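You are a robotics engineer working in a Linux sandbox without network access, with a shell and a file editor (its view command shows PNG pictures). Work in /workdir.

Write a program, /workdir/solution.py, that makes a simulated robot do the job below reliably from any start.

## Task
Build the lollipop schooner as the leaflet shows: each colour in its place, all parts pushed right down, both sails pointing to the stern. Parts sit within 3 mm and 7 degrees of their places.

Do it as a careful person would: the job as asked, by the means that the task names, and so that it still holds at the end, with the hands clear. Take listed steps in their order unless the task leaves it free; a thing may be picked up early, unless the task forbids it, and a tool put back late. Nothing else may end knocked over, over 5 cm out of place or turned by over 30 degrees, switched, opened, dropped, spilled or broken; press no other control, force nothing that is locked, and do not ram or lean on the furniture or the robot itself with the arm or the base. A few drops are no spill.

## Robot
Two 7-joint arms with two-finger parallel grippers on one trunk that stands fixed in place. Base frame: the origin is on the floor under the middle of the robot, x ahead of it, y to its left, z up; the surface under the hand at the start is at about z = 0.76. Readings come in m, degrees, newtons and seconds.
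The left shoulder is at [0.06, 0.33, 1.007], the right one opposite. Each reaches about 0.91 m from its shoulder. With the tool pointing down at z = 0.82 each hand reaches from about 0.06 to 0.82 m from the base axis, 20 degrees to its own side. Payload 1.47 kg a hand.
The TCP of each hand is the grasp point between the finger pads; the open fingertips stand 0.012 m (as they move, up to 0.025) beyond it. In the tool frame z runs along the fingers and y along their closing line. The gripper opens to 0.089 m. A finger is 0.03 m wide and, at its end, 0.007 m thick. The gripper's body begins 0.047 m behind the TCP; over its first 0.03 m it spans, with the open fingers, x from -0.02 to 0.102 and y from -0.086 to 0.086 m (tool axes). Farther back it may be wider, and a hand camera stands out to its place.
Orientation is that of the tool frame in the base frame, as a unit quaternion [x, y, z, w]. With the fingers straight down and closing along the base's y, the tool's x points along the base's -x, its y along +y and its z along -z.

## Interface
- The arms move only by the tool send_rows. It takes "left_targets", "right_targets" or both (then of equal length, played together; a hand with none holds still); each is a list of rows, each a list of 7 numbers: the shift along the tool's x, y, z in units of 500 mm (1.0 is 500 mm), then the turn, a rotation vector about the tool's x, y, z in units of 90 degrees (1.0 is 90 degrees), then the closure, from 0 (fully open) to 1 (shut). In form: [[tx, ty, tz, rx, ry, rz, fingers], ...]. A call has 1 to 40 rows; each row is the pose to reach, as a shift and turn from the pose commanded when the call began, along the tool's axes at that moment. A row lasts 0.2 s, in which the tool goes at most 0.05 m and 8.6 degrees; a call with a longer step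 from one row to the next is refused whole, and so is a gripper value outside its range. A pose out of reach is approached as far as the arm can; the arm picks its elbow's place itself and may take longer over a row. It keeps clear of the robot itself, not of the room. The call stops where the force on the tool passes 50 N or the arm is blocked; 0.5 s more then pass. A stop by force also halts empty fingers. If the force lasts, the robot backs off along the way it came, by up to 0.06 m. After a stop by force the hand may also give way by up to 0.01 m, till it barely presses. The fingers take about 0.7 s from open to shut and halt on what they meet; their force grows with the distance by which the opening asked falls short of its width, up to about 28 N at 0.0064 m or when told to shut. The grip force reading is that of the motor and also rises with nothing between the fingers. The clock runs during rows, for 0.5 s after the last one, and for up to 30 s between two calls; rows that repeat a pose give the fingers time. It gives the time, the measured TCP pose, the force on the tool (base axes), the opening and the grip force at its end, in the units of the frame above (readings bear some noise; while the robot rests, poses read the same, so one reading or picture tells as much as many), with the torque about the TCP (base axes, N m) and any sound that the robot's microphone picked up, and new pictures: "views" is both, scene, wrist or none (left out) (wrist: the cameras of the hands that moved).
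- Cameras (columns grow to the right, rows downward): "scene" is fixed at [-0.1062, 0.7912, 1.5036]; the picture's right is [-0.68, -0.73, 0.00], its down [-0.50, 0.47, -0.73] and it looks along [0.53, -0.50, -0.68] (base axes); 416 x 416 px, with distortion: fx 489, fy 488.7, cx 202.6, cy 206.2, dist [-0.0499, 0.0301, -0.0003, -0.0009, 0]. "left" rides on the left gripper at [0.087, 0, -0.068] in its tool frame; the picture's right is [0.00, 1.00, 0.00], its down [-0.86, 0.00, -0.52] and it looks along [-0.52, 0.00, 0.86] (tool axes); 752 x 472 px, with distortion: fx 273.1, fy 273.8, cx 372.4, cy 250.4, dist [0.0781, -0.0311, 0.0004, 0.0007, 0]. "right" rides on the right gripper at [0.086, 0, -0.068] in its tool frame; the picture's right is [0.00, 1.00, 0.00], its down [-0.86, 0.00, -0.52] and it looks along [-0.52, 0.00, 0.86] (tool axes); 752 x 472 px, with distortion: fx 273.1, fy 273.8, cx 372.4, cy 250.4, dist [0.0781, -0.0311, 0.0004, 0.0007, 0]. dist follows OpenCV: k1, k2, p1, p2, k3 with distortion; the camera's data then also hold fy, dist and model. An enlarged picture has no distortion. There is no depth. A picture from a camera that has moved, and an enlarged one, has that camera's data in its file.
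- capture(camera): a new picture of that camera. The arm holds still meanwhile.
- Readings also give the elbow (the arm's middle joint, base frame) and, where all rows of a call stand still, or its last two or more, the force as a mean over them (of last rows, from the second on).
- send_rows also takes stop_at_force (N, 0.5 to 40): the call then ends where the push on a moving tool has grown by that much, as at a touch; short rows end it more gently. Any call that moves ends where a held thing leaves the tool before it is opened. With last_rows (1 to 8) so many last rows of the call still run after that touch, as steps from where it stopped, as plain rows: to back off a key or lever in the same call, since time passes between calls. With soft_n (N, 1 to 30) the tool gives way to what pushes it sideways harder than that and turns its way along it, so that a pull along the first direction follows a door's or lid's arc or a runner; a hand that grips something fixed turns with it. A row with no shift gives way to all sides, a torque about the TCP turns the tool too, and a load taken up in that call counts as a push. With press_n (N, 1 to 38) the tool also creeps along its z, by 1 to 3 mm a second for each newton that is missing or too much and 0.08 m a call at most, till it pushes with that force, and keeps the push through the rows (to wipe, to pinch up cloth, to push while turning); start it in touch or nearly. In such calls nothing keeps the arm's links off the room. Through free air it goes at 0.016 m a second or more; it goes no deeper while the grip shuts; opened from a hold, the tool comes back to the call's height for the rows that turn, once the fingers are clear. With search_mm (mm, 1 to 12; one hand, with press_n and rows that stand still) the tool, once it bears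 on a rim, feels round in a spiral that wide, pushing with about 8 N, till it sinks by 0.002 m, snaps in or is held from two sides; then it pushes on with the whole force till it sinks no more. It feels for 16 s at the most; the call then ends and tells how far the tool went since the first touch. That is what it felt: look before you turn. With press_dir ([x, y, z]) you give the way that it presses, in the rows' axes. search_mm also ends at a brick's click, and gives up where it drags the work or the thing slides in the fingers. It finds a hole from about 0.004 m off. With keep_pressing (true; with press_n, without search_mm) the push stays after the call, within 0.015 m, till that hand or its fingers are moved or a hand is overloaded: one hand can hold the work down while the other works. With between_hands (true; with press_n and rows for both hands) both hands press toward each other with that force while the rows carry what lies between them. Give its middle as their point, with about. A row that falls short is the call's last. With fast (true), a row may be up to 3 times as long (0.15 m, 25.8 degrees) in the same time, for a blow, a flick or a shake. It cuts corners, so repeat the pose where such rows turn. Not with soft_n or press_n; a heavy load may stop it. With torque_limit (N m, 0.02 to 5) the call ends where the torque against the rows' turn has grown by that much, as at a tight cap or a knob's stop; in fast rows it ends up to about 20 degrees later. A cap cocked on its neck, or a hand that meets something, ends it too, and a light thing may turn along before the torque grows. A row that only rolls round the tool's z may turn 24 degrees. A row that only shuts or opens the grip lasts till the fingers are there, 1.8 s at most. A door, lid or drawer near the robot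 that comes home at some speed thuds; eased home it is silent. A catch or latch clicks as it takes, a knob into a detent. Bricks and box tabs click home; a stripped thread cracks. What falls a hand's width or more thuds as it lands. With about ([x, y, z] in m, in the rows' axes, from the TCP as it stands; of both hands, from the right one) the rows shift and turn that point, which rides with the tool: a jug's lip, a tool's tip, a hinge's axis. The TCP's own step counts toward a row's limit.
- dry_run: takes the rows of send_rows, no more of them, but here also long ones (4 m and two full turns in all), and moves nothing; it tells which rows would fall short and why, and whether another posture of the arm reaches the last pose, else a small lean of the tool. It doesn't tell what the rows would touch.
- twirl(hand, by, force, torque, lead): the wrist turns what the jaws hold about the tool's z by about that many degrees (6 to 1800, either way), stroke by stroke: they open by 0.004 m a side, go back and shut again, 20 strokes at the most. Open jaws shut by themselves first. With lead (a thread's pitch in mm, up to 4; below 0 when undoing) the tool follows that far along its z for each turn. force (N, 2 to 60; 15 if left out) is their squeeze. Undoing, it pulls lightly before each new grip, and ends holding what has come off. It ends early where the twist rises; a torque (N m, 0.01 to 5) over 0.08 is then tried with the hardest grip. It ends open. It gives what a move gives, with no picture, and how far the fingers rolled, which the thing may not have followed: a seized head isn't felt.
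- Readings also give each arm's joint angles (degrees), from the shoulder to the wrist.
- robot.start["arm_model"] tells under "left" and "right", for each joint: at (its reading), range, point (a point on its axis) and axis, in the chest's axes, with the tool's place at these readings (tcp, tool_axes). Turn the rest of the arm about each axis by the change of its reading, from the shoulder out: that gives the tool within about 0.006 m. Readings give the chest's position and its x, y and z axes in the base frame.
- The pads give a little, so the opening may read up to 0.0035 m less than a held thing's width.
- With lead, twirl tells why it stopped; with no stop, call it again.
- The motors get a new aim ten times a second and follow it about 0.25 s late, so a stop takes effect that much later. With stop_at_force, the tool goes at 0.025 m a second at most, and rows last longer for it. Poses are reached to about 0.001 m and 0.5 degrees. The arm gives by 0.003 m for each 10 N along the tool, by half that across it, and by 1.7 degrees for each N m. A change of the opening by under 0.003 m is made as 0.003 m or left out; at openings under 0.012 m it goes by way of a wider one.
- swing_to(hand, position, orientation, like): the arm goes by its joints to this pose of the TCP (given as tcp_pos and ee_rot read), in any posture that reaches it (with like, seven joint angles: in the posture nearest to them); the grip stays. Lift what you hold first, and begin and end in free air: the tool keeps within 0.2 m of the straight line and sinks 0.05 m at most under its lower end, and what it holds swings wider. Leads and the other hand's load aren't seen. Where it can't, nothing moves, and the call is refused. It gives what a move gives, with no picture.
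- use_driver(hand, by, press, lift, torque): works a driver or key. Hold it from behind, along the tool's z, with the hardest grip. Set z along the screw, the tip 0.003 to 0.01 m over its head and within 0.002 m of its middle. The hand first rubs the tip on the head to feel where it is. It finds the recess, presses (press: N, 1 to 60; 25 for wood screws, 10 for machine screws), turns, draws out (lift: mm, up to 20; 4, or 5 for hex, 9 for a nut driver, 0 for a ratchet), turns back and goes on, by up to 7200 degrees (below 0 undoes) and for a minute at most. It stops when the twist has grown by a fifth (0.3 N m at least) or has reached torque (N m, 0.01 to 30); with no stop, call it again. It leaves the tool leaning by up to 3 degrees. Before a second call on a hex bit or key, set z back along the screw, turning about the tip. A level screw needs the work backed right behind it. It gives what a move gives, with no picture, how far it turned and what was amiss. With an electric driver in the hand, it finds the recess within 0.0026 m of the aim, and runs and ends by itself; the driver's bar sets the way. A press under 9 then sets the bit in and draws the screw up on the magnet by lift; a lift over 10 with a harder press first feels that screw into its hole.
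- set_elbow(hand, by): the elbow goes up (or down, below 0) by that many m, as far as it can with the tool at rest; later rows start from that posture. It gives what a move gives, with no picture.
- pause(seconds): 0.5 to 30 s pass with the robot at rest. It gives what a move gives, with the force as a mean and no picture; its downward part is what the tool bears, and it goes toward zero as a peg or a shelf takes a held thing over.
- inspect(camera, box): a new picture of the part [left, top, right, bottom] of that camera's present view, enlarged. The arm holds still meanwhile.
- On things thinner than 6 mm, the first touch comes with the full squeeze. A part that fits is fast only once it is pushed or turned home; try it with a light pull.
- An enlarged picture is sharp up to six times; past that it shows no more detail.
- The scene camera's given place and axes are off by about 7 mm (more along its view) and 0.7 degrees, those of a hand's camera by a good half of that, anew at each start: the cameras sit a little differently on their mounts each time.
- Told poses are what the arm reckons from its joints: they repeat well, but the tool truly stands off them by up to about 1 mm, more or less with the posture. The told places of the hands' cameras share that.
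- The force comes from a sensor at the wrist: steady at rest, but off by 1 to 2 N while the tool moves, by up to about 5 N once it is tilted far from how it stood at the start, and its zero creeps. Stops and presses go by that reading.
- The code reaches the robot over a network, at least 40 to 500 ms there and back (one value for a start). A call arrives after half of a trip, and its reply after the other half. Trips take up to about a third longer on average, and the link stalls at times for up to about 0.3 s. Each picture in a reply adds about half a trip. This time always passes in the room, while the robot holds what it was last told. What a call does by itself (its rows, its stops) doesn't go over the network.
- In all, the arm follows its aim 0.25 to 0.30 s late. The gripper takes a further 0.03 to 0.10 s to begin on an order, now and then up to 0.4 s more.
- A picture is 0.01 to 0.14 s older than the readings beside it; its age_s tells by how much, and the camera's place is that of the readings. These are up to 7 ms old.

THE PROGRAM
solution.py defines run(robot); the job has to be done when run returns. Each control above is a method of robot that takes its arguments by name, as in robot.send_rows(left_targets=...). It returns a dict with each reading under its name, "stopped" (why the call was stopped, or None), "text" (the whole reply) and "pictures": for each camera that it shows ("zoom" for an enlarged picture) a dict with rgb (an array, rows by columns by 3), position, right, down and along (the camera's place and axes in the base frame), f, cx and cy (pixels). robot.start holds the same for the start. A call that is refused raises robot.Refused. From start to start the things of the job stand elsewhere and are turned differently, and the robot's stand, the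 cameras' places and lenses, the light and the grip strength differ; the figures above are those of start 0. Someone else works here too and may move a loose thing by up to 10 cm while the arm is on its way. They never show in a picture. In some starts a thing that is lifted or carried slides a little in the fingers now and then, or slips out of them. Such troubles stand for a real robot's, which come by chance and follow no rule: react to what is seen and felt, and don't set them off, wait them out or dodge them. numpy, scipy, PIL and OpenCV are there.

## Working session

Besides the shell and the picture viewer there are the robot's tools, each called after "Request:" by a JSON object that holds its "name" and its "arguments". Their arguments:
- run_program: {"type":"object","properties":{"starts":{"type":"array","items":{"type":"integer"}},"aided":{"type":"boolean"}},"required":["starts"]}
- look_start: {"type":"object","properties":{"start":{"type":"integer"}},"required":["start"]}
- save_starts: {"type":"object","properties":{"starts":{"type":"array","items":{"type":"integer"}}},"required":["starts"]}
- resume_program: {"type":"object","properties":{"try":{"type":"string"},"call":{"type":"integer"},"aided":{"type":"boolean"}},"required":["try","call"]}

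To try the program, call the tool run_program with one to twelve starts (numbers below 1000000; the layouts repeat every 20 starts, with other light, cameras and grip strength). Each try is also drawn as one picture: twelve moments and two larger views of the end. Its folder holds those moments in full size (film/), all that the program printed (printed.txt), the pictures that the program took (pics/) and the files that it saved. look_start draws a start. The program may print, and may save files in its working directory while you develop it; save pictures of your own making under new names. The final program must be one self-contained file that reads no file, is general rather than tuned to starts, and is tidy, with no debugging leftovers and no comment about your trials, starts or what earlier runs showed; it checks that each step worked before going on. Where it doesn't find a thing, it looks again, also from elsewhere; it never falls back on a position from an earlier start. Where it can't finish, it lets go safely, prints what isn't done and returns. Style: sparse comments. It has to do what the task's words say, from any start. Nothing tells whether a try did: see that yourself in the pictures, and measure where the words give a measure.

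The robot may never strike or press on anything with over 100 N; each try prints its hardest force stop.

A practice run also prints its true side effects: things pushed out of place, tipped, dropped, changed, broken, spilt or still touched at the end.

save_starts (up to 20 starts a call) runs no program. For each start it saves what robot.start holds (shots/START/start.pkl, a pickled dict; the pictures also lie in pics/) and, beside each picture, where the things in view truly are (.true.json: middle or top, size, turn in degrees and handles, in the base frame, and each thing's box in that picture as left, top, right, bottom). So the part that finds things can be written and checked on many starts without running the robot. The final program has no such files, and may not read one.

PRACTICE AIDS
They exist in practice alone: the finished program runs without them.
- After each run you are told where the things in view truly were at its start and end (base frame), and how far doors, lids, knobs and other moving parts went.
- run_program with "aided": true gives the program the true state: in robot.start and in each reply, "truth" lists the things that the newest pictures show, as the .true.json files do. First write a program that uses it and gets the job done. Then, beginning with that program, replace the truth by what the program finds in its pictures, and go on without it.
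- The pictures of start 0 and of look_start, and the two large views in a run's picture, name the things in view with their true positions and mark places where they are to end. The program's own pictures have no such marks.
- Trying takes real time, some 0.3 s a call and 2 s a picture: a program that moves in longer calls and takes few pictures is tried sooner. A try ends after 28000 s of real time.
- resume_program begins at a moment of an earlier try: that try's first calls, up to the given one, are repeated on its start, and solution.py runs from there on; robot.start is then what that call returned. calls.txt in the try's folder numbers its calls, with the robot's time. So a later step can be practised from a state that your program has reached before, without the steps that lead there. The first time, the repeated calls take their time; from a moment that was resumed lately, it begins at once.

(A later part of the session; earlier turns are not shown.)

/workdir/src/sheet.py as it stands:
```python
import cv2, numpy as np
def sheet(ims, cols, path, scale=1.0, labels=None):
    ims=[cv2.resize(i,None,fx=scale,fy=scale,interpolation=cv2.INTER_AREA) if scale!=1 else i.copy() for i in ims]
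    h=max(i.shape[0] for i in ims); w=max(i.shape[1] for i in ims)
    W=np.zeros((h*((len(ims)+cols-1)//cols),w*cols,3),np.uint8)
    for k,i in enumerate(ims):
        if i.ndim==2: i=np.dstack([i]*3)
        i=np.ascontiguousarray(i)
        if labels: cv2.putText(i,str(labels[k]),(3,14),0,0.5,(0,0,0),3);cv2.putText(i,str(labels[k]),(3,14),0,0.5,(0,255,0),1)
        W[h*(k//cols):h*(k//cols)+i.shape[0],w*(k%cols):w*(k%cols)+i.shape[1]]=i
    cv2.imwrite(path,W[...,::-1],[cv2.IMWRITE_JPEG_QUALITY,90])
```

View /workdir/v/a.jpg

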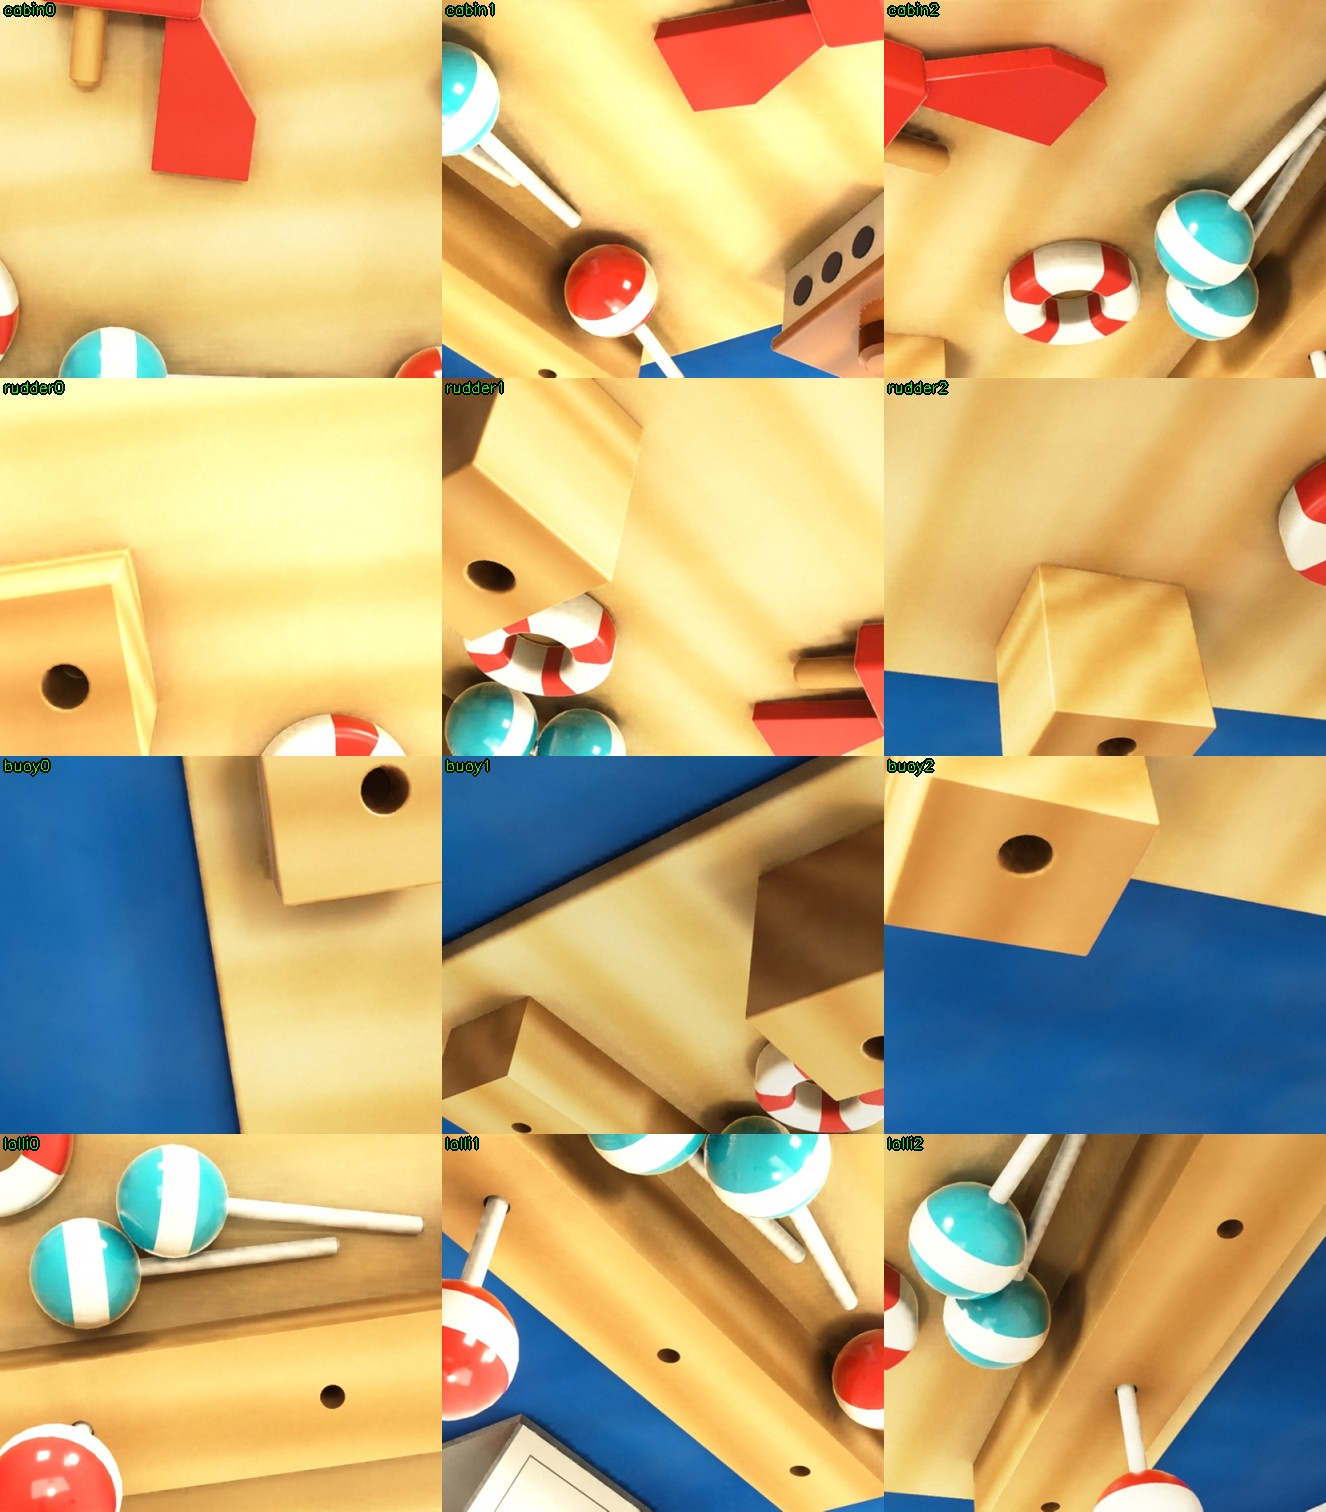

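```bash
cd /workdir; python3 -c "
import pickle,sys; sys.path.insert(0,'src')
from sheet import *
L=pickle.load(open('runs/003_start0/log.pkl','rb'))
S=[l for l in L if l['name'] in('rig','pen0','pen1','rig0','sail0','mast0','pen2','sail1')]
sheet([l['pic']['rgb'] for l in S],2,'v/a.jpg',0.9,[l['name'] for l in S])
"
```

```text
(no output)
```

View /workdir/v/a.jpg

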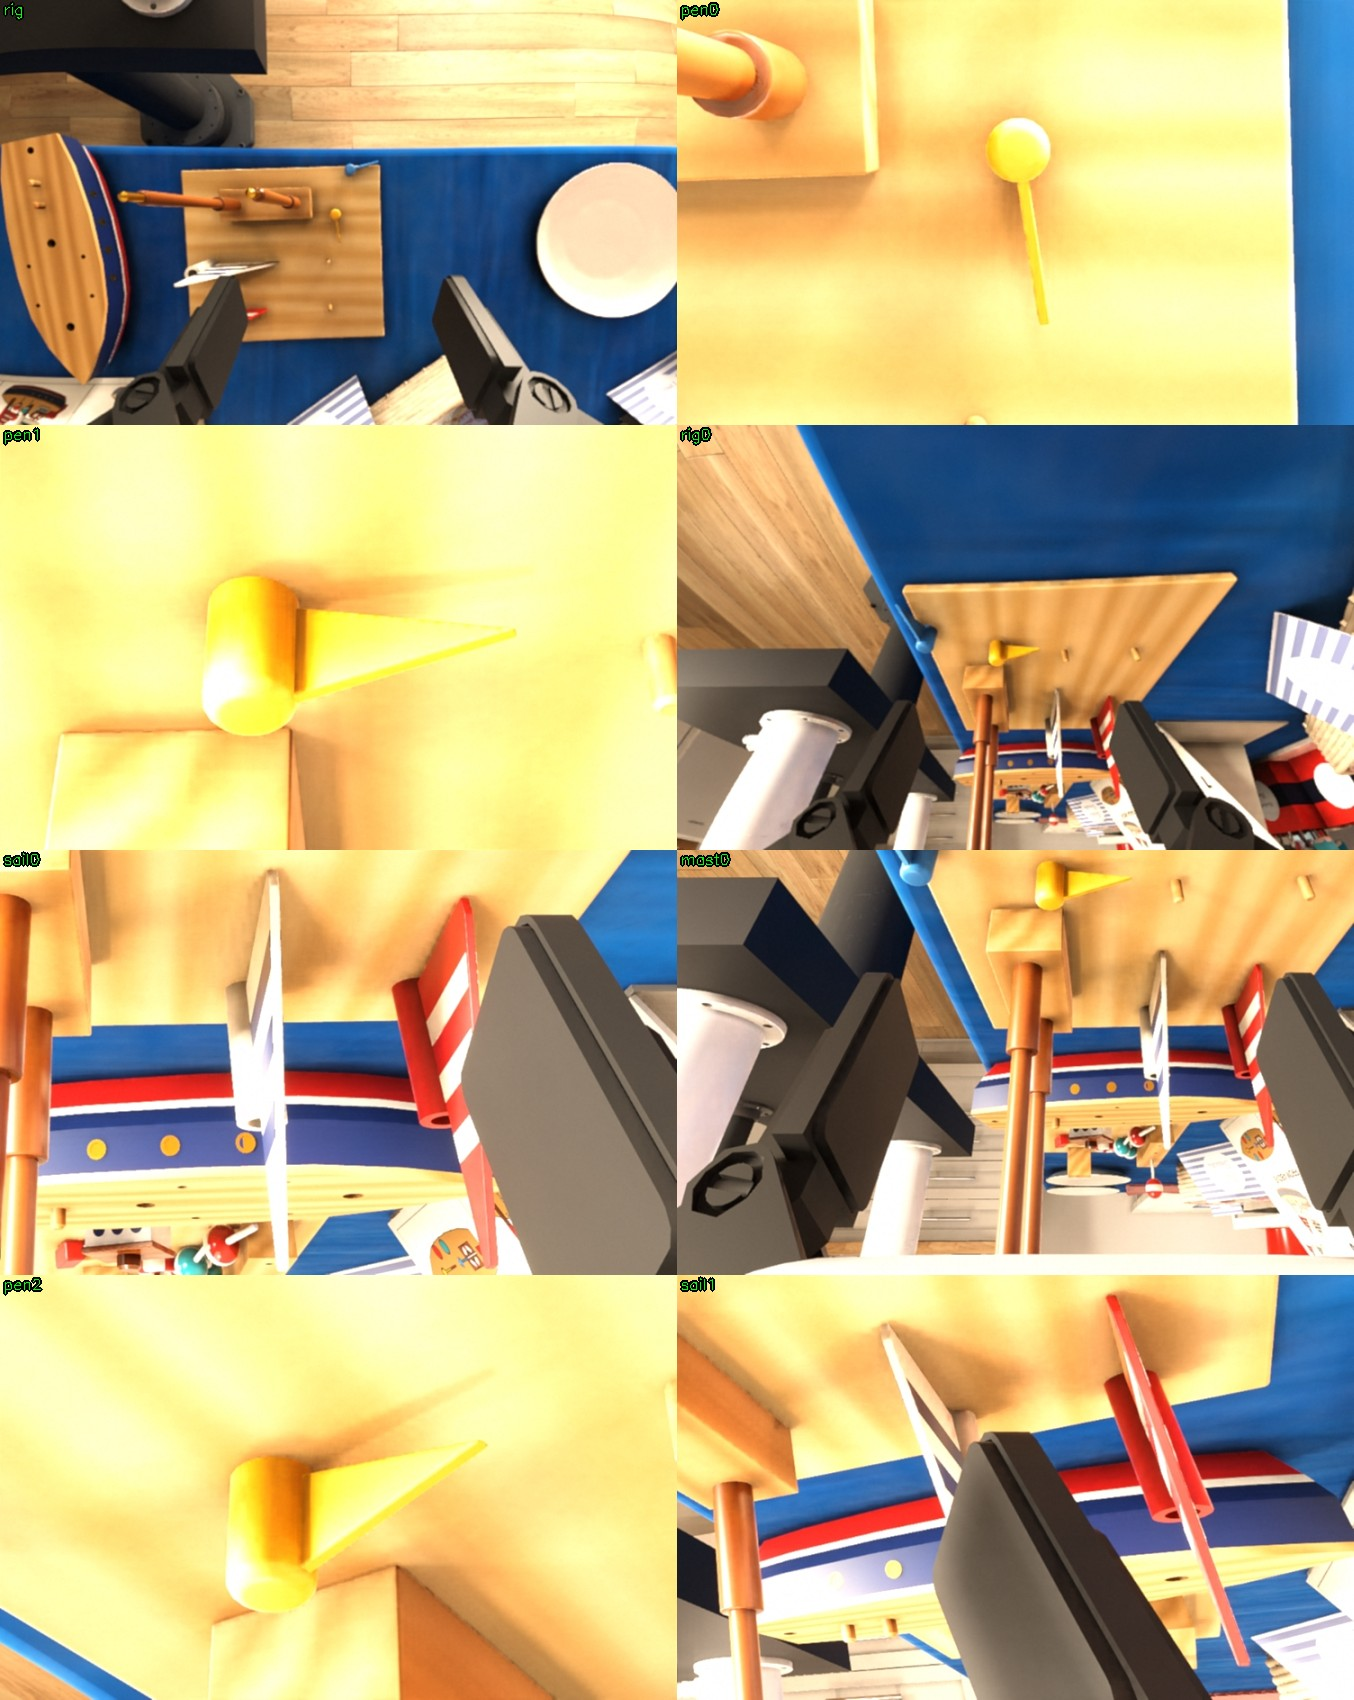

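```bash
cd /workdir; python3 -c "
import pickle,numpy as np
from scipy.spatial.transform import Rotation as Rot
np.set_printoptions(precision=4,suppress=True,linewidth=200)
for s in range(20):
    S=pickle.load(open(f'shots/{s}/start.pkl','rb'))
    out=[]
    for h in ['left','right']:
        R=Rot.from_quat(S[h+'_ee_rot']).as_matrix(); p=np.array(S[h+'_tcp_pos']); c=S['pictures'][h]
        out+= [p, R.T@(c['position']-p), (R.T@c['along'])[0].round(3), c['f'], c['rgb'].shape[:2]]
    print(s,*out, S['chest position'], S['pictures']['left']['dist'][:2])
print(S['arm_model']['right'])
"; grep -h -E "tcp_pos|joint ang" /dev/null; python3 - <<'EOF'
import sys; sys.path.insert(0,'/workdir/src')
from sheet import *
import pickle
ims=[pickle.load(open(f'/workdir/shots/{s}/start.pkl','rb'))['pictures']['scene']['rgb'] for s in range(10,20)]
sheet(ims,4,'/workdir/v/a.jpg',1.0,list(range(10,20)))
EOF
```

```text
0 [0.3643 0.5273 1.0857] [ 0.0864 -0.0004 -0.068 ] -0.518 273.1 (472, 752) [0.4623 0.0131 1.0472] [ 0.0866 -0.0006 -0.0689] -0.516 273.1 (472, 752) [-0.0001, 0.0001, 1.0073] [ 0.0781 -0.0311]
1 [0.3743 0.3808 1.0936] [ 0.0863  0.0004 -0.068 ] -0.517 273.1 (472, 752) [ 0.4622 -0.0249  1.0532] [ 0.0863  0.     -0.0686] -0.517 273.1 (472, 752) [0.0001, -0.0001, 1.007] [ 0.0781 -0.0311]
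2 [0.4511 0.4426 1.0292] [ 0.087  -0.0003 -0.0682] -0.517 273.1 (472, 752) [0.3889 0.0465 1.0838] [ 0.0871 -0.0001 -0.0685] -0.518 273.1 (472, 752) [0.0, 0.0002, 1.0069] [ 0.0781 -0.0311]
3 [0.3968 0.5031 1.0732] [ 0.0867  0.0003 -0.0676] -0.516 273.1 (472, 752) [0.463  0.0006 1.1073] [ 0.0865  0.0002 -0.0687] -0.517 273.1 (472, 752) [-0.0, 0.0002, 1.007] [ 0.0781 -0.0311]
4 [0.3633 0.3911 1.0859] [ 0.0865  0.0004 -0.0678] -0.518 273.1 (472, 752) [0.3894 0.0424 1.0964] [ 0.0862  0.     -0.0687] -0.517 273.1 (472, 752) [-0.0001, 0.0, 1.0069] [ 0.0781 -0.0311]
5 [0.462  0.2787 1.0528] [ 0.0868 -0.0003 -0.0677] -0.518 273.1 (472, 752) [ 0.3639 -0.1442  1.1208] [ 0.0866 -0.0008 -0.0686] -0.518 273.1 (472, 752) [0.0001, -0.0001, 1.0069] [ 0.0781 -0.0311]
6 [0.437  0.2526 1.0321] [ 0.0868  0.     -0.068 ] -0.518 273.1 (472, 752) [ 0.3847 -0.0734  1.1206] [ 0.0868  0.0004 -0.0688] -0.516 273.1 (472, 752) [-0.0, 0.0002, 1.007] [ 0.0781 -0.0311]
7 [0.3721 0.2755 1.0736] [ 0.0862 -0.0003 -0.0677] -0.517 273.1 (472, 752) [ 0.3883 -0.0533  1.1219] [ 0.086  -0.0002 -0.0685] -0.517 273.1 (472, 752) [0.0001, -0.0, 1.007] [ 0.0781 -0.0311]
8 [0.3307 0.6255 1.1146] [ 0.086  -0.0002 -0.0679] -0.517 273.1 (472, 752) [ 0.4277 -0.1764  1.0501] [ 0.0859 -0.0002 -0.0687] -0.517 273.1 (472, 752) [0.0, -0.0001, 1.0071] [ 0.0781 -0.0311]
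9 [0.2864 0.6606 1.0428] [ 0.0868  0.0001 -0.068 ] -0.517 273.1 (472, 752) [ 0.3806 -0.092   1.0918] [ 0.0864  0.0002 -0.0683] -0.517 273.1 (472, 752) [-0.0, -0.0, 1.007] [ 0.0781 -0.0311]
10 [0.362  0.5446 1.1272] [ 0.086  -0.0001 -0.0679] -0.519 273.1 (472, 752) [0.3902 0.0399 1.0845] [ 0.0866 -0.0005 -0.0687] -0.519 273.1 (472, 752) [-0.0001, 0.0, 1.007] [ 0.0781 -0.0311]
11 [0.3252 0.2179 1.129 ] [ 0.0863 -0.0003 -0.0677] -0.518 273.1 (472, 752) [ 0.3881 -0.0441  1.0769] [ 0.0858 -0.0005 -0.0689] -0.518 273.1 (472, 752) [-0.0, -0.0, 1.0071] [ 0.0781 -0.0311]
12 [0.4622 0.3308 1.0483] [ 0.0865  0.0005 -0.0679] -0.516 273.1 (472, 752) [ 0.3796 -0.0974  1.1046] [ 0.0866  0.0004 -0.0684] -0.517 273.1 (472, 752) [0.0, 0.0001, 1.0071] [ 0.0781 -0.0311]
13 [0.3904 0.4358 1.0498] [ 0.0861 -0.     -0.0679] -0.515 273.1 (472, 752) [0.4625 0.0085 1.0983] [ 0.0854  0.0002 -0.0679] -0.516 273.1 (472, 752) [0.0002, 0.0, 1.0069] [ 0.0781 -0.0311]
14 [0.3505 0.5372 1.1102] [ 0.0866  0.0001 -0.068 ] -0.518 273.1 (472, 752) [0.3914 0.0107 1.1195] [ 0.0859  0.0002 -0.0687] -0.517 273.1 (472, 752) [-0.0001, -0.0001, 1.007] [ 0.0781 -0.0311]
15 [0.3846 0.2562 1.0898] [ 0.0866  0.0001 -0.0678] -0.519 273.1 (472, 752) [ 0.4627 -0.0163  1.0929] [ 0.087   0.0002 -0.0682] -0.518 273.1 (472, 752) [0.0, 0.0, 1.0069] [ 0.0781 -0.0311]
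16 [0.3401 0.1946 1.1149] [ 0.0867  0.0004 -0.068 ] -0.516 273.1 (472, 752) [ 0.4416 -0.1385  1.024 ] [ 0.0864  0.0003 -0.0684] -0.516 273.1 (472, 752) [-0.0001, -0.0, 1.0068] [ 0.0781 -0.0311]
17 [0.3577 0.2943 1.1012] [ 0.0861  0.     -0.0681] -0.517 273.1 (472, 752) [ 0.4442 -0.1275  1.0182] [ 0.0862  0.0001 -0.0686] -0.518 273.1 (472, 752) [0.0001, 0.0002, 1.007] [ 0.0781 -0.0311]
18 [0.3716 0.276  1.1263] [ 0.0865  0.0003 -0.0679] -0.518 273.1 (472, 752) [ 0.4528 -0.0969  1.0201] [ 0.0867  0.0004 -0.0685] -0.519 273.1 (472, 752) [0.0001, 0.0001, 1.007] [ 0.0781 -0.0311]
19 [0.3429 0.3108 1.1201] [ 0.0849 -0.0001 -0.066 ] -0.515 273.1 (472, 752) [0.4626 0.0096 1.0408] [ 0.0863 -0.0001 -0.0685] -0.516 273.1 (472, 752) [0.0001, 0.0002, 1.0069] [ 0.0781 -0.0311]
{'at': [30.73, 9.54, 10.43, 93.31, -1.76, 77.33, -138.62], 'range': [[-175.0, 175.0], [-116.0, 118.0], [-175.0, 175.0], [-3.0, 181.0], [-175.0, 175.0], [-95.0, 178.0], [-175.0, 175.0]], 'point': [[0.06, -0.33, 0.0], [0.06, -0.33, 0.0], [0.1017, -0.3052, 0.289], [0.1406, -0.271, 0.2804], [0.4056, -0.0406, 0.2807], [0.4056, -0.0406, 0.2807], [0.4626, 0.0097, 0.1837]], 'axis': [[0.0, 0.0, 1.0], [-0.511, 0.8596, 0.0], [0.1424, 0.0847, 0.9862], [-0.656, 0.7542, 0.03], [0.7318, 0.6452, -0.2197], [-0.6613, 0.7501, 0.0001], [-0.0003, -0.0002, -1.0]], 'slides': [False, False, False, False, False, False, False], 'tcp': [0.4625, 0.0096, 0.0339], 'tool_axes': [[-1.0, -0.0004, 0.0003], [-0.0004, 1.0, -0.0002], [-0.0003, -0.0002, -1.0]]}
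```

View /workdir/v/a.jpg

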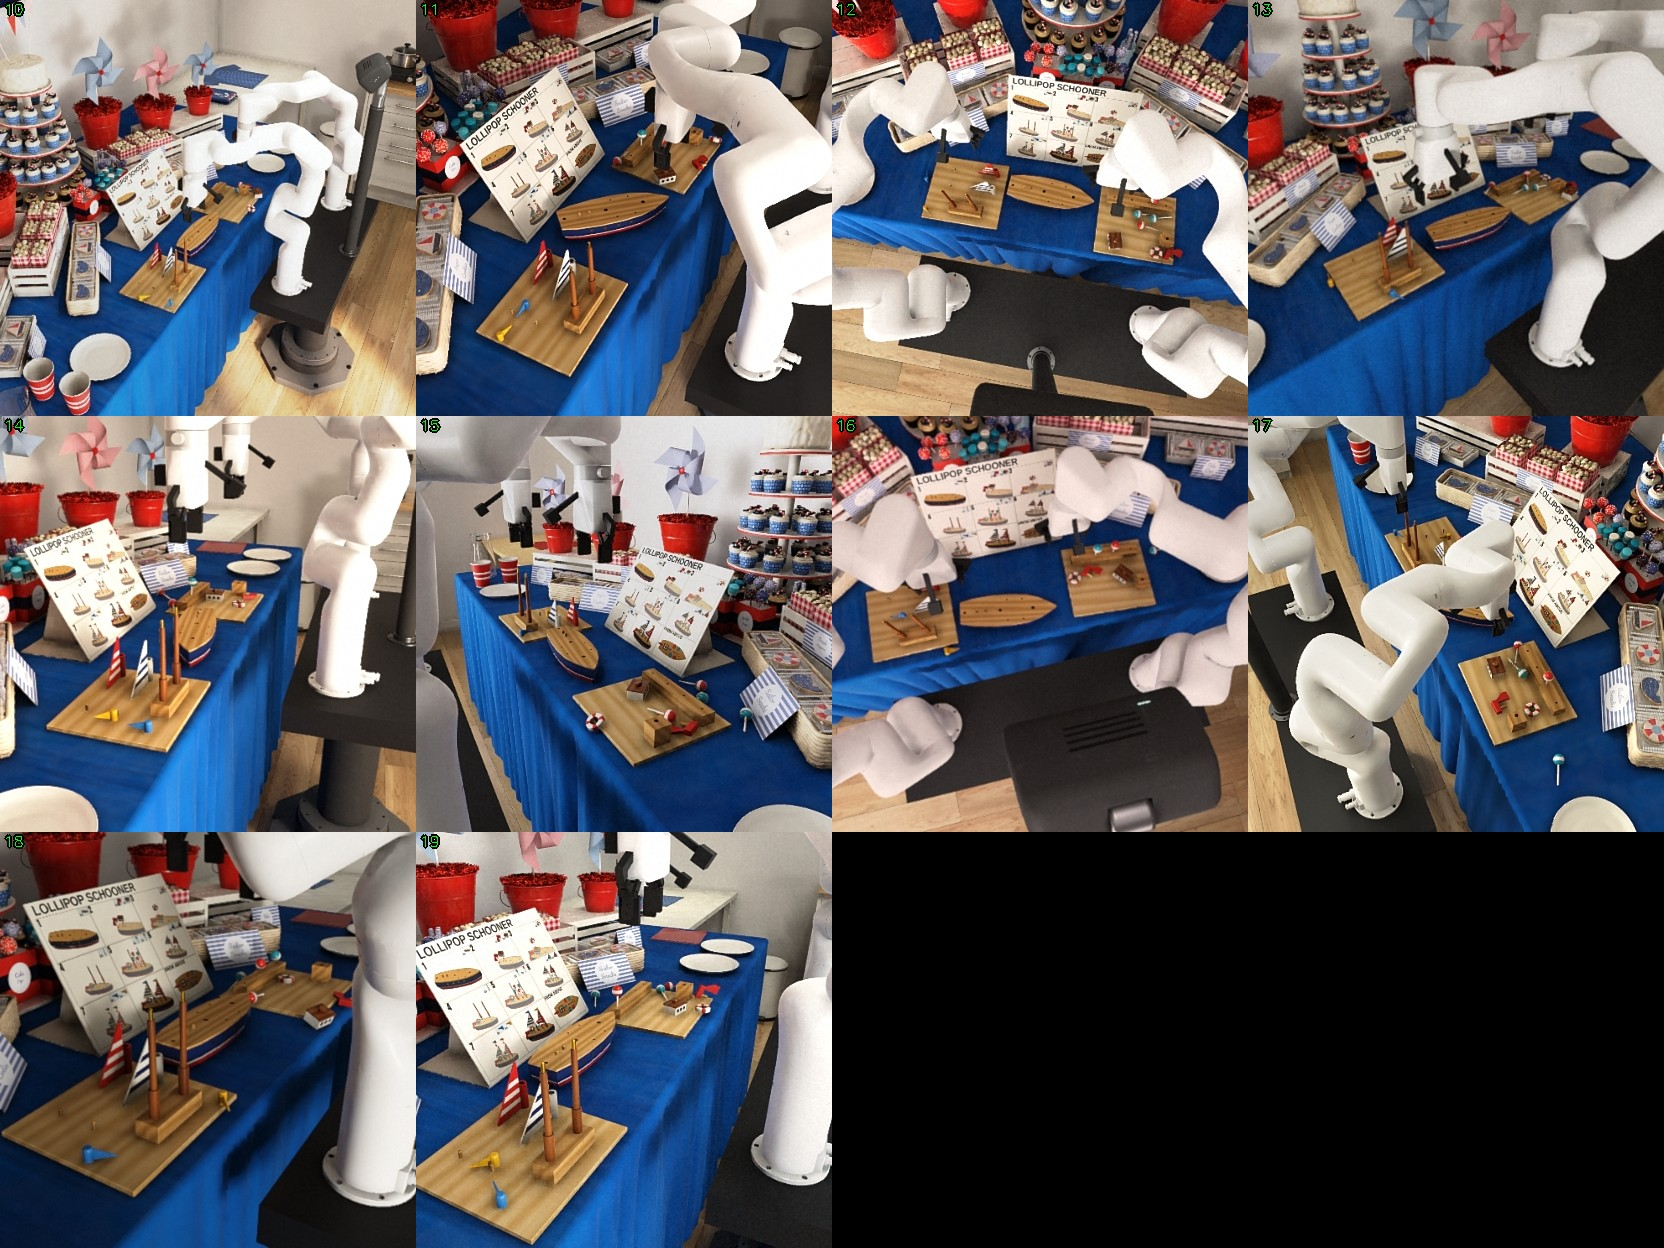

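```bash
cd /workdir; cat > src/a_math.py <<'EOF'
import itertools

import cv2
import numpy as np
from scipy.optimize import least_squares
from scipy.spatial import ConvexHull
from scipy.spatial.transform import Rotation

MM = 0.001
X, Y, Z = np.eye(3)
SIDES = ('left', 'right')


class Trouble(Exception):
    pass


# ---------------------------------------------------------------- poses

def unit(v):
    v = np.asarray(v, float)
    return v / np.maximum(np.linalg.norm(v, axis=-1, keepdims=True), 1e-12)


def pose(p=(0, 0, 0), R=None):
    T = np.eye(4)
    T[:3, 3] = p
    if R is not None:
        T[:3, :3] = R
    return T


def turn(axis, degrees):
    return pose(R=Rotation.from_rotvec(unit(axis) * np.radians(degrees)).as_matrix())


def twist(v):
    return pose(v[:3], cv2.Rodrigues(np.array(v[3:6], float))[0])


def inv(T):
    return pose(-T[:3, :3].T @ T[:3, 3], T[:3, :3].T)


def apply(T, pts):
    return np.asarray(pts, float) @ T[:3, :3].T + T[:3, 3]


def shifted(T, d):
    return pose(T[:3, 3] + d, T[:3, :3])


def frame(p, z, y):
    z = unit(z)
    y = unit(y - z * np.dot(y, z))
    return pose(p, np.column_stack([np.cross(y, z), y, z]))


def rotvec(R):
    return Rotation.from_matrix(R).as_rotvec()


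def angle(a, b):
    return np.degrees(np.arccos(np.clip(np.dot(unit(a), unit(b)), -1, 1)))


def gap(A, B):
    """Distance (m) and turn (degrees) between two poses."""
    return np.linalg.norm(A[:3, 3] - B[:3, 3]), np.degrees(np.linalg.norm(rotvec(A[:3, :3].T @ B[:3, :3])))


def blend(A, B, t):
    w = rotvec(A[:3, :3].T @ B[:3, :3])
    return pose(A[:3, 3] + t * (B[:3, 3] - A[:3, 3]), A[:3, :3] @ Rotation.from_rotvec(w * t).as_matrix())


def heading(v):
    return np.degrees(np.arctan2(v[1], v[0]))


def level(degrees):
    return np.array([np.cos(np.radians(degrees)), np.sin(np.radians(degrees)), 0.0])


def aligning(a, b):
    """The smallest turn that takes direction a to direction b."""
    axis = np.cross(a, b)
    if np.linalg.norm(axis) < 1e-9:
        axis = np.cross(a, [0.6, 0.64, 0.48])
    return turn(axis, angle(a, b))


def about(point, T):
    return pose(point) @ T @ pose(-np.asarray(point))
EOF
cat > src/b_kin.py <<'EOF'


# ---------------------------------------------------------------- arm kinematics

class Chain:
    def __init__(self, model, chest):
        self.at = np.radians(model['at'])
        self.lo, self.hi = np.radians(model['range']).T
        self.points = apply(chest, model['point'])
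        self.axes = unit(np.array(model['axis']) @ chest[:3, :3].T)
        R = Rotation.from_matrix(np.array(model['tool_axes']).T).as_matrix()
        self.tool = chest @ pose(model['tcp'], R)
        self.skews = [np.cross(np.eye(3), a) for a in self.axes]
        self.shoulder = self.points[1]

    def forward(self, q):
        """Tool poses, joint points and joint axes for postures q (n, 7)."""
        q = np.atleast_2d(q) - self.at
        R, t = np.broadcast_to(np.eye(3), (len(q), 3, 3)), np.zeros((len(q), 3))
        points, axes = np.empty((len(q), 7, 3)), np.empty((len(q), 7, 3))
        for i, K in enumerate(self.skews):
            points[:, i], axes[:, i] = R @ self.points[i] + t, R @ self.axes[i]
            R = R @ (np.eye(3) + np.sin(q[:, i, None, None]) * K + (1 - np.cos(q[:, i, None, None])) * (K @ K))
            t = points[:, i] - R @ self.points[i]
        T = np.zeros((len(q), 4, 4))
        T[:, :3, :3], T[:, :3, 3], T[:, 3, 3] = R @ self.tool[:3, :3], R @ self.tool[:3, 3] + t, 1
        return T, points, axes

    def track(self, targets, q, steps=12):
        """Postures near q that reach the targets, and whether they do."""
        q = np.array(q, float)
        for k in range(steps + 1):
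            T, points, axes = self.forward(q)
            D = targets[:, :3, :3] @ T[:, :3, :3].transpose(0, 2, 1)
            e = np.hstack([targets[:, :3, 3] - T[:, :3, 3], 0.3 * Rotation.from_matrix(D).as_rotvec()])
            size = np.linalg.norm(e, axis=1)
            if k == steps or size.max() < 1e-4:
                return q, size < 1e-3
            J = np.concatenate([np.cross(axes, T[:, None, :3, 3] - points), 0.3 * axes], 2)
            e *= np.minimum(1, 0.15 / np.maximum(size, 1e-9))[:, None]
            A = J.transpose(0, 2, 1) @ J + 2e-4 * np.eye(6)
            q = np.clip(q + (J @ np.linalg.solve(A, e[..., None]))[..., 0], self.lo, self.hi)
EOF
python3 - <<'EOF'
import pickle
exec(open('/workdir/src/a_math.py').read()); exec(open('/workdir/src/b_kin.py').read())
np.set_printoptions(precision=4,suppress=True,linewidth=200)
S=pickle.load(open('/workdir/shots/0/start.pkl','rb'))
for h in SIDES:
    c=Chain(S['arm_model'][h],pose(S['chest position'],np.array(S['chest axes']).T))
    T,P,A=c.forward(np.zeros(7)); print(h,T[0],P[0],A[0],sep='\n')
L=pickle.load(open('/workdir/runs/003_start0/log.pkl','rb'))
for l in L[::2]:
    c=Chain(S['arm_model'][l['side']],pose(S['chest position'],np.array(S['chest axes']).T))
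    T=c.forward(np.radians(l['q']))[0][0]; M=pose(l['tcp'],Rotation.from_quat(l['rot']).as_matrix())
    p=l['pic']; C=pose(p['position'],np.column_stack([p['right'],p['down'],p['along']]))
    D=inv(M)@C; E=inv(T)@C
    print(l['name'],np.array(gap(T,M)),D[:3,3],np.degrees(rotvec(D[:3,:3])), E[:3,3],np.degrees(rotvec(E[:3,:3])))
EOF
```

```text
left
[[-1.     -0.0003 -0.0001 -0.0411]
 [ 0.0003 -1.      0.0001  0.3302]
 [-0.0001  0.0001  1.      1.8897]
 [ 0.      0.      0.      1.    ]]
[[ 0.06    0.3301  1.0073]
 [ 0.06    0.3301  1.0073]
 [ 0.06    0.3301  1.3002]
 [ 0.1124  0.3301  1.3003]
 [ 0.0349  0.3301  1.6429]
 [ 0.0349  0.3301  1.6429]
 [-0.0411  0.3302  1.7399]]
[[ 0.      0.     -1.    ]
 [ 0.0002  1.      0.    ]
 [ 0.     -0.     -1.    ]
 [ 0.0003  1.     -0.    ]
 [ 0.0001 -0.0001 -1.    ]
 [ 0.0004  1.     -0.0001]
 [ 0.0001 -0.0001 -1.    ]]
right
[[-1.     -0.0002  0.0001 -0.0412]
 [ 0.0002 -1.      0.     -0.3299]
 [ 0.0001  0.      1.      1.8896]
 [ 0.      0.      0.      1.    ]]
[[ 0.0598 -0.3299  1.0073]
 [ 0.0598 -0.3299  1.0073]
 [ 0.0599 -0.3299  1.3003]
 [ 0.1124 -0.33    1.3003]
 [ 0.0349 -0.3299  1.6428]
 [ 0.0349 -0.3299  1.6428]
 [-0.0411 -0.3299  1.7398]]
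[[ 0.      0.      1.    ]
 [ 0.0002  1.      0.    ]
 [ 0.0001  0.      1.    ]
 [ 0.0002  1.      0.    ]
 [ 0.0001 -0.      1.    ]
 [ 0.0003  1.      0.    ]
 [ 0.0001  0.      1.    ]]
hull0 [0.0004 0.1217] [ 0.0872 -0.0005 -0.0689] [-24.315  -24.5923  87.5905] [ 0.0871 -0.0007 -0.0694] [-24.3248 -24.457   87.6006]
hull1 [0.0005 0.0968] [ 0.0869  0.     -0.0692] [-24.1648 -24.2972  87.5594] [ 0.087   0.0003 -0.0687] [-24.2607 -24.3441  87.5608]
hull2 [0.0006 0.1342] [ 0.0867 -0.0006 -0.069 ] [-24.4238 -24.5658  87.3994] [ 0.0861 -0.0004 -0.069 ] [-24.4354 -24.5003  87.5241]
hull3 [0.0005 0.1596] [ 0.0866  0.0001 -0.0687] [-24.3663 -24.3403  87.5464] [ 0.0865  0.0002 -0.0684] [-24.2141 -24.2513  87.5466]
cabin0 [0.0003 0.1315] [ 0.087  -0.0007 -0.0687] [-24.2804 -24.5045  87.5322] [ 0.0872 -0.0005 -0.0686] [-24.4145 -24.5528  87.4944]
cabin2 [0.0006 0.0899] [ 0.0859 -0.0004 -0.0686] [-24.5182 -24.5518  87.4057] [ 0.0856 -0.0006 -0.0682] [-24.4305 -24.5732  87.4492]
rudder1 [0.0009 0.0519] [ 0.0867 -0.0003 -0.0692] [-24.2324 -24.3131  87.5078] [ 0.0871  0.0001 -0.0685] [-24.25   -24.2578  87.5083]
buoy0 [0.0006 0.0949] [ 0.0872 -0.0006 -0.0684] [-24.3124 -24.5845  87.5011] [ 0.0866 -0.0006 -0.0683] [-24.2387 -24.6485  87.5399]
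buoy2 [0.0006 0.1563] [ 0.0858 -0.0001 -0.0687] [-24.3552 -24.6193  87.5529] [ 0.0856 -0.0001 -0.0681] [-24.506  -24.5312  87.5365]
lolli1 [0.0005 0.0858] [ 0.087  -0.0004 -0.0686] [-24.2201 -24.4459  87.5311] [ 0.0865 -0.0005 -0.0688] [-24.2409 -24.3764  87.4768]
rig [0.0002 0.1268] [ 0.0868 -0.0005 -0.0678] [-24.4002 -24.6091  87.5775] [ 0.0866 -0.0007 -0.0677] [-24.4751 -24.4903  87.5593]
pen1 [0.0006 0.1276] [ 0.0861  0.0001 -0.0679] [-24.4839 -24.5656  87.484 ] [ 0.0863 -0.0002 -0.0673] [-24.585  -24.4712  87.517 ]
sail0 [0.0006 0.1276] [ 0.0862 -0.     -0.068 ] [-24.4872 -24.5362  87.4797] [ 0.0864 -0.0003 -0.0674] [-24.5884 -24.4418  87.5128]
pen2 [0.0006 0.1522] [ 0.0863  0.0001 -0.0679] [-24.5975 -24.3616  87.554 ] [ 0.0862  0.0009 -0.0679] [-24.4574 -24.4135  87.6326]
sail1 [0.0006 0.1522] [ 0.0862 -0.0001 -0.068 ] [-24.6092 -24.3366  87.5176] [ 0.0862  0.0007 -0.068 ] [-24.4691 -24.3884  87.5962]
```

```bash
cd /workdir; cat > src/b_kin.py <<'EOF'


# ---------------------------------------------------------------- arm kinematics

def spins(axis, a):
    """Rotation matrices about the y (1) or z (2) axis."""
    R = np.zeros(a.shape + (3, 3))
    i, j = (axis + 1) % 3, (axis + 2) % 3
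    R[..., axis, axis] = 1
    R[..., i, i] = R[..., j, j] = np.cos(a)
    R[..., j, i] = np.sin(a)
    R[..., i, j] = -R[..., j, i]
    return R


def wrap(a):
    return (a + np.pi) % (2 * np.pi) - np.pi


class Chain:
    """A seven-joint arm whose axes alternate between z and y when all joints are at zero."""

    def __init__(self, model, chest):
        self.at = np.radians(model['at'])
        self.lo, self.hi = np.radians(model['range']).T
        self.points = apply(chest, model['point'])
        self.axes = unit(np.array(model['axis']) @ chest[:3, :3].T)
        self.tool = chest @ pose(model['tcp'], Rotation.from_matrix(np.array(model['tool_axes']).T).as_matrix())
        self.skews = [np.cross(np.eye(3), a) for a in self.axes]
        T, points, axes = (a[0] for a in self.forward(np.zeros(7)))
        self.signs = np.sign(axes.sum(1))
        self.shoulder, self.rest = points[1], T[:3, :3]
        self.upper, self.lower, self.hand = points[3] - points[1], points[5] - points[3], T[:3, 3] - points[5]

    def forward(self, q):
        """Tool poses, joint points and joint axes for postures q (n, 7)."""
        q = np.atleast_2d(q) - self.at
        R, t = np.broadcast_to(np.eye(3), (len(q), 3, 3)), np.zeros((len(q), 3))
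        points, axes = np.empty((len(q), 7, 3)), np.empty((len(q), 7, 3))
        for i, K in enumerate(self.skews):
            points[:, i], axes[:, i] = R @ self.points[i] + t, R @ self.axes[i]
            R = R @ (np.eye(3) + np.sin(q[:, i, None, None]) * K + (1 - np.cos(q[:, i, None, None])) * (K @ K))
            t = points[:, i] - R @ self.points[i]
        T = np.zeros((len(q), 4, 4))
        T[:, :3, :3], T[:, :3, 3], T[:, 3, 3] = R @ self.tool[:3, :3], R @ self.tool[:3, 3] + t, 1
        return T, points, axes

    def track(self, targets, q, steps=12):
        """Postures near q that reach the targets, and whether they do."""
        q = np.array(q, float)
        for k in range(steps + 1):
            T, points, axes = self.forward(q)
            D = targets[:, :3, :3] @ T[:, :3, :3].transpose(0, 2, 1)
            e = np.hstack([targets[:, :3, 3] - T[:, :3, 3], 0.3 * Rotation.from_matrix(D).as_rotvec()])
            size = np.linalg.norm(e, axis=1)
            if k == steps or size.max() < 1e-4:
                return q, size < 1e-3
            J = np.concatenate([np.cross(axes, T[:, None, :3, 3] - points), 0.3 * axes], 2)
            e *= np.minimum(1, 0.15 / np.maximum(size, 1e-9))[:, None]
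            A = J.transpose(0, 2, 1) @ J + 2e-4 * np.eye(6)
            q = np.clip(q + (J @ np.linalg.solve(A, e[..., None]))[..., 0], self.lo, self.hi)

    def postures(self, T, step=5):
        """The postures that reach T, sampled over the last joint, with their strain, easiest first."""
        q7 = np.radians(np.arange(-170, 170.1, step))
        R6 = T[:3, :3] @ self.rest.T @ spins(2, -q7)
        w = T[:3, 3] - R6 @ self.hand - self.shoulder
        a, b = np.linalg.norm(self.upper), np.linalg.norm(self.lower)
        bend = ((w * w).sum(1) - a * a - b * b) / (2 * a * b)
        ok = np.abs(bend) < 1
        q7, R6, w, bend = q7[ok], R6[ok], w[ok], np.arccos(bend[ok])
        q4 = bend + np.arctan2(self.upper[0], self.upper[2]) - np.arctan2(self.lower[0], self.lower[2])
        R4, n = spins(1, q4), unit(w)
        v = self.upper + R4 @ self.lower
        base = spins(2, np.arctan2(n[:, 1], n[:, 0])) @ spins(1, np.arccos(n[:, 2]) - np.arctan2(v[:, 0], v[:, 2]))
        a5, a6 = (base @ R4)[:, :, 2], R6[:, :, 1]
        C = (a5 * n).sum(1) * (a6 * n).sum(1)
        A, B = (a5 * a6).sum(1) - C, (np.cross(n, a5) * a6).sum(1)
        c = -C / np.maximum(np.hypot(A, B), 1e-9)
        k = np.tile(np.flatnonzero(np.abs(c) < 1), 2)
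        if not len(k):
            return np.zeros((0, 7)), np.zeros(0)
        swivel = wrap(np.arctan2(B, A)[k] + np.repeat([1, -1], len(k) // 2) * np.arccos(c[k]))
        R3 = Rotation.from_rotvec(n[k] * swivel[:, None]).as_matrix() @ base[k]
        W = (R3 @ R4[k]).transpose(0, 2, 1) @ R6[k]
        q = np.column_stack([np.arctan2(R3[:, 1, 2], R3[:, 0, 2]), np.arccos(np.clip(R3[:, 2, 2], -1, 1)),
                             np.arctan2(R3[:, 2, 1], -R3[:, 2, 0]), q4[k], np.arctan2(-W[:, 0, 1], W[:, 1, 1]),
                             np.arctan2(-W[:, 2, 0], W[:, 2, 2]), q7[k]])
        other = np.column_stack([wrap(q[:, 0] + np.pi), -q[:, 1], wrap(q[:, 2] + np.pi), q[:, 3:]])
        q, swivel = np.vstack([q, other]) * self.signs, np.tile(swivel, 2)
        strain = self.strain(q) + (swivel / 0.9) ** 2
        order = np.argsort(strain)
        order = order[strain[order] < 8]
        return q[order], strain[order]

    def strain(self, q):
        room = np.degrees(np.minimum(q - self.lo, self.hi - q))
        room[:, 3] = np.minimum(room[:, 3], np.degrees(q[:, 3]) - 28)
        cost = (np.maximum(0, 1 - room / 35) ** 2).sum(1) * 3 + 0.15 * (q[:, 2] ** 2 + 0.3 * q[:, 4] ** 2)
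        return np.where(room.min(1) < 8, np.inf, cost)
EOF
python3 - <<'EOF'
import pickle,time
exec(open('/workdir/src/a_math.py').read()); exec(open('/workdir/src/b_kin.py').read())
np.set_printoptions(precision=3,suppress=True,linewidth=200)
S=pickle.load(open('/workdir/shots/0/start.pkl','rb'))
for h in SIDES:
    c=Chain(S['arm_model'][h],pose(S['chest position'],np.array(S['chest axes']).T))
    T=frame([0.45,0.1,0.85],-Z,Y)
    t=time.time(); q,s=c.postures(T); print(time.time()-t,len(q)); print(np.degrees(q[:3]),s[:3], max(gap(t,T)[0] for t in c.forward(q)[0]))
c=Chain(S['arm_model']['right'],pose(S['chest position'],np.array(S['chest axes']).T))
for tilt in (0,45,80):
  print('tilt',tilt,'rows: approach heading; cols: y; at x=.5,z=.86; camera up/camera down')
  for hd in range(0,360,45):
    row=''
    for y in np.arange(-0.5,0.51,0.1):
        z=-Z*np.cos(np.radians(tilt))+level(hd)*np.sin(np.radians(tilt))
        for sg in (1,-1):
            q,s=c.postures(frame([0.5,y,0.86],z,sg*level(hd-90)))
            row+= '%3.1f'%s[0] if len(q) else ' - '
            row+='/' if sg==1 else '  '
    print('%3d'%hd,row)
EOF
```

```text
0.0007672309875488281 56
[[  -1.846    7.707   32.715  130.077   -6.045   43.585 -145.   ]
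 [ -22.77    11.029   54.055  129.869  -12.817   44.325 -140.   ]
 [  34.873    6.504   -4.366  130.136    0.709   43.379 -150.   ]] [0.117 0.167 0.246] 0.00021227857106315934
0.0006358623504638672 24
[[  42.78    28.22     5.833   98.876   -3.438   53.082 -130.   ]
 [  53.984   28.289   -7.266   98.866    4.306   53.12  -135.   ]
 [  31.91    29.399   18.653   98.696  -11.219   53.742 -125.   ]] [0.005 0.007 0.049] 0.0002998685304673287
tilt 0 rows: approach heading; cols: y; at x=.5,z=.86; camera up/camera down
  0 0.0/0.3  0.0/0.7  0.0/0.8  0.0/0.4  0.0/0.1  0.0/0.0  0.0/0.0  0.1/0.1   - / -    - / -    - / -   
 45 0.0/0.0  0.0/0.0  0.0/0.0  0.0/0.2  0.0/0.4  0.0/0.7  0.0/1.4  0.1/1.8   - / -    - / -    - / -   
 90 0.0/0.0  0.0/0.0  0.0/0.0  0.0/0.0  0.0/0.0  0.0/0.0  0.0/0.0  0.1/0.1   - / -    - / -    - / -   
135 0.2/0.0  0.1/0.0  0.0/0.0  0.0/0.0  0.0/0.0  0.0/0.0  0.0/0.0  0.1/0.1   - / -    - / -    - / -   
180 0.3/0.0  0.7/0.0  0.8/0.0  0.4/0.0  0.1/0.0  0.0/0.0  0.0/0.0  0.1/0.1   - / -    - / -    - / -   
225 0.0/0.0  0.0/0.0  0.0/0.0  0.2/0.0  0.4/0.0  0.7/0.0  1.4/0.0  1.8/0.1   - / -    - / -    - / -   
270 0.0/0.0  0.0/0.0  0.0/0.0  0.0/0.0  0.0/0.0  0.0/0.0  0.0/0.0  0.1/0.1   - / -    - / -    - / -   
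315 0.0/0.2  0.0/0.1  0.0/0.0  0.0/0.0  0.0/0.0  0.0/0.0  0.0/0.0  0.1/0.1   - / -    - / -    - / -   
tilt 45 rows: approach heading; cols: y; at x=.5,z=.86; camera up/camera down
  0 0.1/0.3  0.4/0.4  0.6/0.6  0.3/0.3  0.1/0.1  0.1/0.1  0.1/0.1  0.1/0.1  0.1/0.1   - / -    - / -   
 45 0.1/0.1  0.2/0.2  0.1/0.2  0.1/0.3  0.0/0.2  0.0/0.2  0.0/0.1  0.0/0.0  0.0/0.0  0.4/0.4   - / -   
 90 0.0/0.0  0.0/0.0  0.0/0.0  0.1/0.1  0.1/0.1  0.1/0.1  0.1/0.1  0.1/0.1  0.0/0.0   - / -    - / -   
135 0.6/0.0  0.3/0.0  0.2/0.0  0.1/0.0  0.0/0.0  0.0/0.0  0.0/0.0  0.2/0.2   - / -    - / -    - / -   
180 0.7/0.0  1.1/0.0  1.3/0.0  0.8/0.0  0.5/0.0  1.6/1.5   - / -    - / -    - / -    - / -    - / -   
225 0.0/0.0  0.1/0.0  0.2/0.0  0.5/0.0  0.9/0.0   - / -    - / -    - / -    - / -    - / -    - / -   
270 0.1/0.1  0.0/0.0  0.0/0.0  0.0/0.0  0.0/0.0  0.0/0.0   - / -    - / -    - / -    - / -    - / -   
315 0.1/0.3  0.2/0.3  0.2/0.2  0.1/0.1  0.1/0.1  0.0/0.0  0.0/0.0   - / -    - / -    - / -    - / -   
tilt 80 rows: approach heading; cols: y; at x=.5,z=.86; camera up/camera down
  0 0.9/0.5  2.4/2.1  3.2/3.2  1.6/0.9  0.4/0.3  0.2/0.2  0.4/0.2  0.2/0.2  0.3/0.3   - / -    - / -   
 45 0.5/0.2  0.4/0.8  0.3/0.2  0.5/0.4  1.0/0.5  1.2/1.3  0.6/1.2  0.0/0.7  0.0/0.4  0.5/0.4   - / -   
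 90 0.1/0.0  0.2/0.0  0.3/0.1  0.4/0.1  0.5/0.3  0.5/0.3  0.2/0.2  0.1/0.2  0.2/0.2  0.5/0.5   - / -   
135  - / -   0.7/0.6  0.1/0.0  0.1/0.0  0.1/0.1  0.1/0.1  0.1/0.1  2.5/2.5   - / -    - / -    - / -   
180  - / -    - / -    - / -    - / -    - / -    - / -    - / -    - / -    - / -    - / -    - / -   
225 0.1/0.0  0.1/0.0  0.2/0.1   - / -    - / -    - / -    - / -    - / -    - / -    - / -    - / -   
270 0.4/0.2  0.3/0.1  0.2/0.0  0.1/0.1  0.0/0.0   - / -    - / -    - / -    - / -    - / -    - / -   
315 0.7/0.4  0.4/0.3  0.7/0.2  0.4/0.2  0.3/0.1  0.1/0.1  0.1/0.1   - / -    - / -    - / -    - / -   
```

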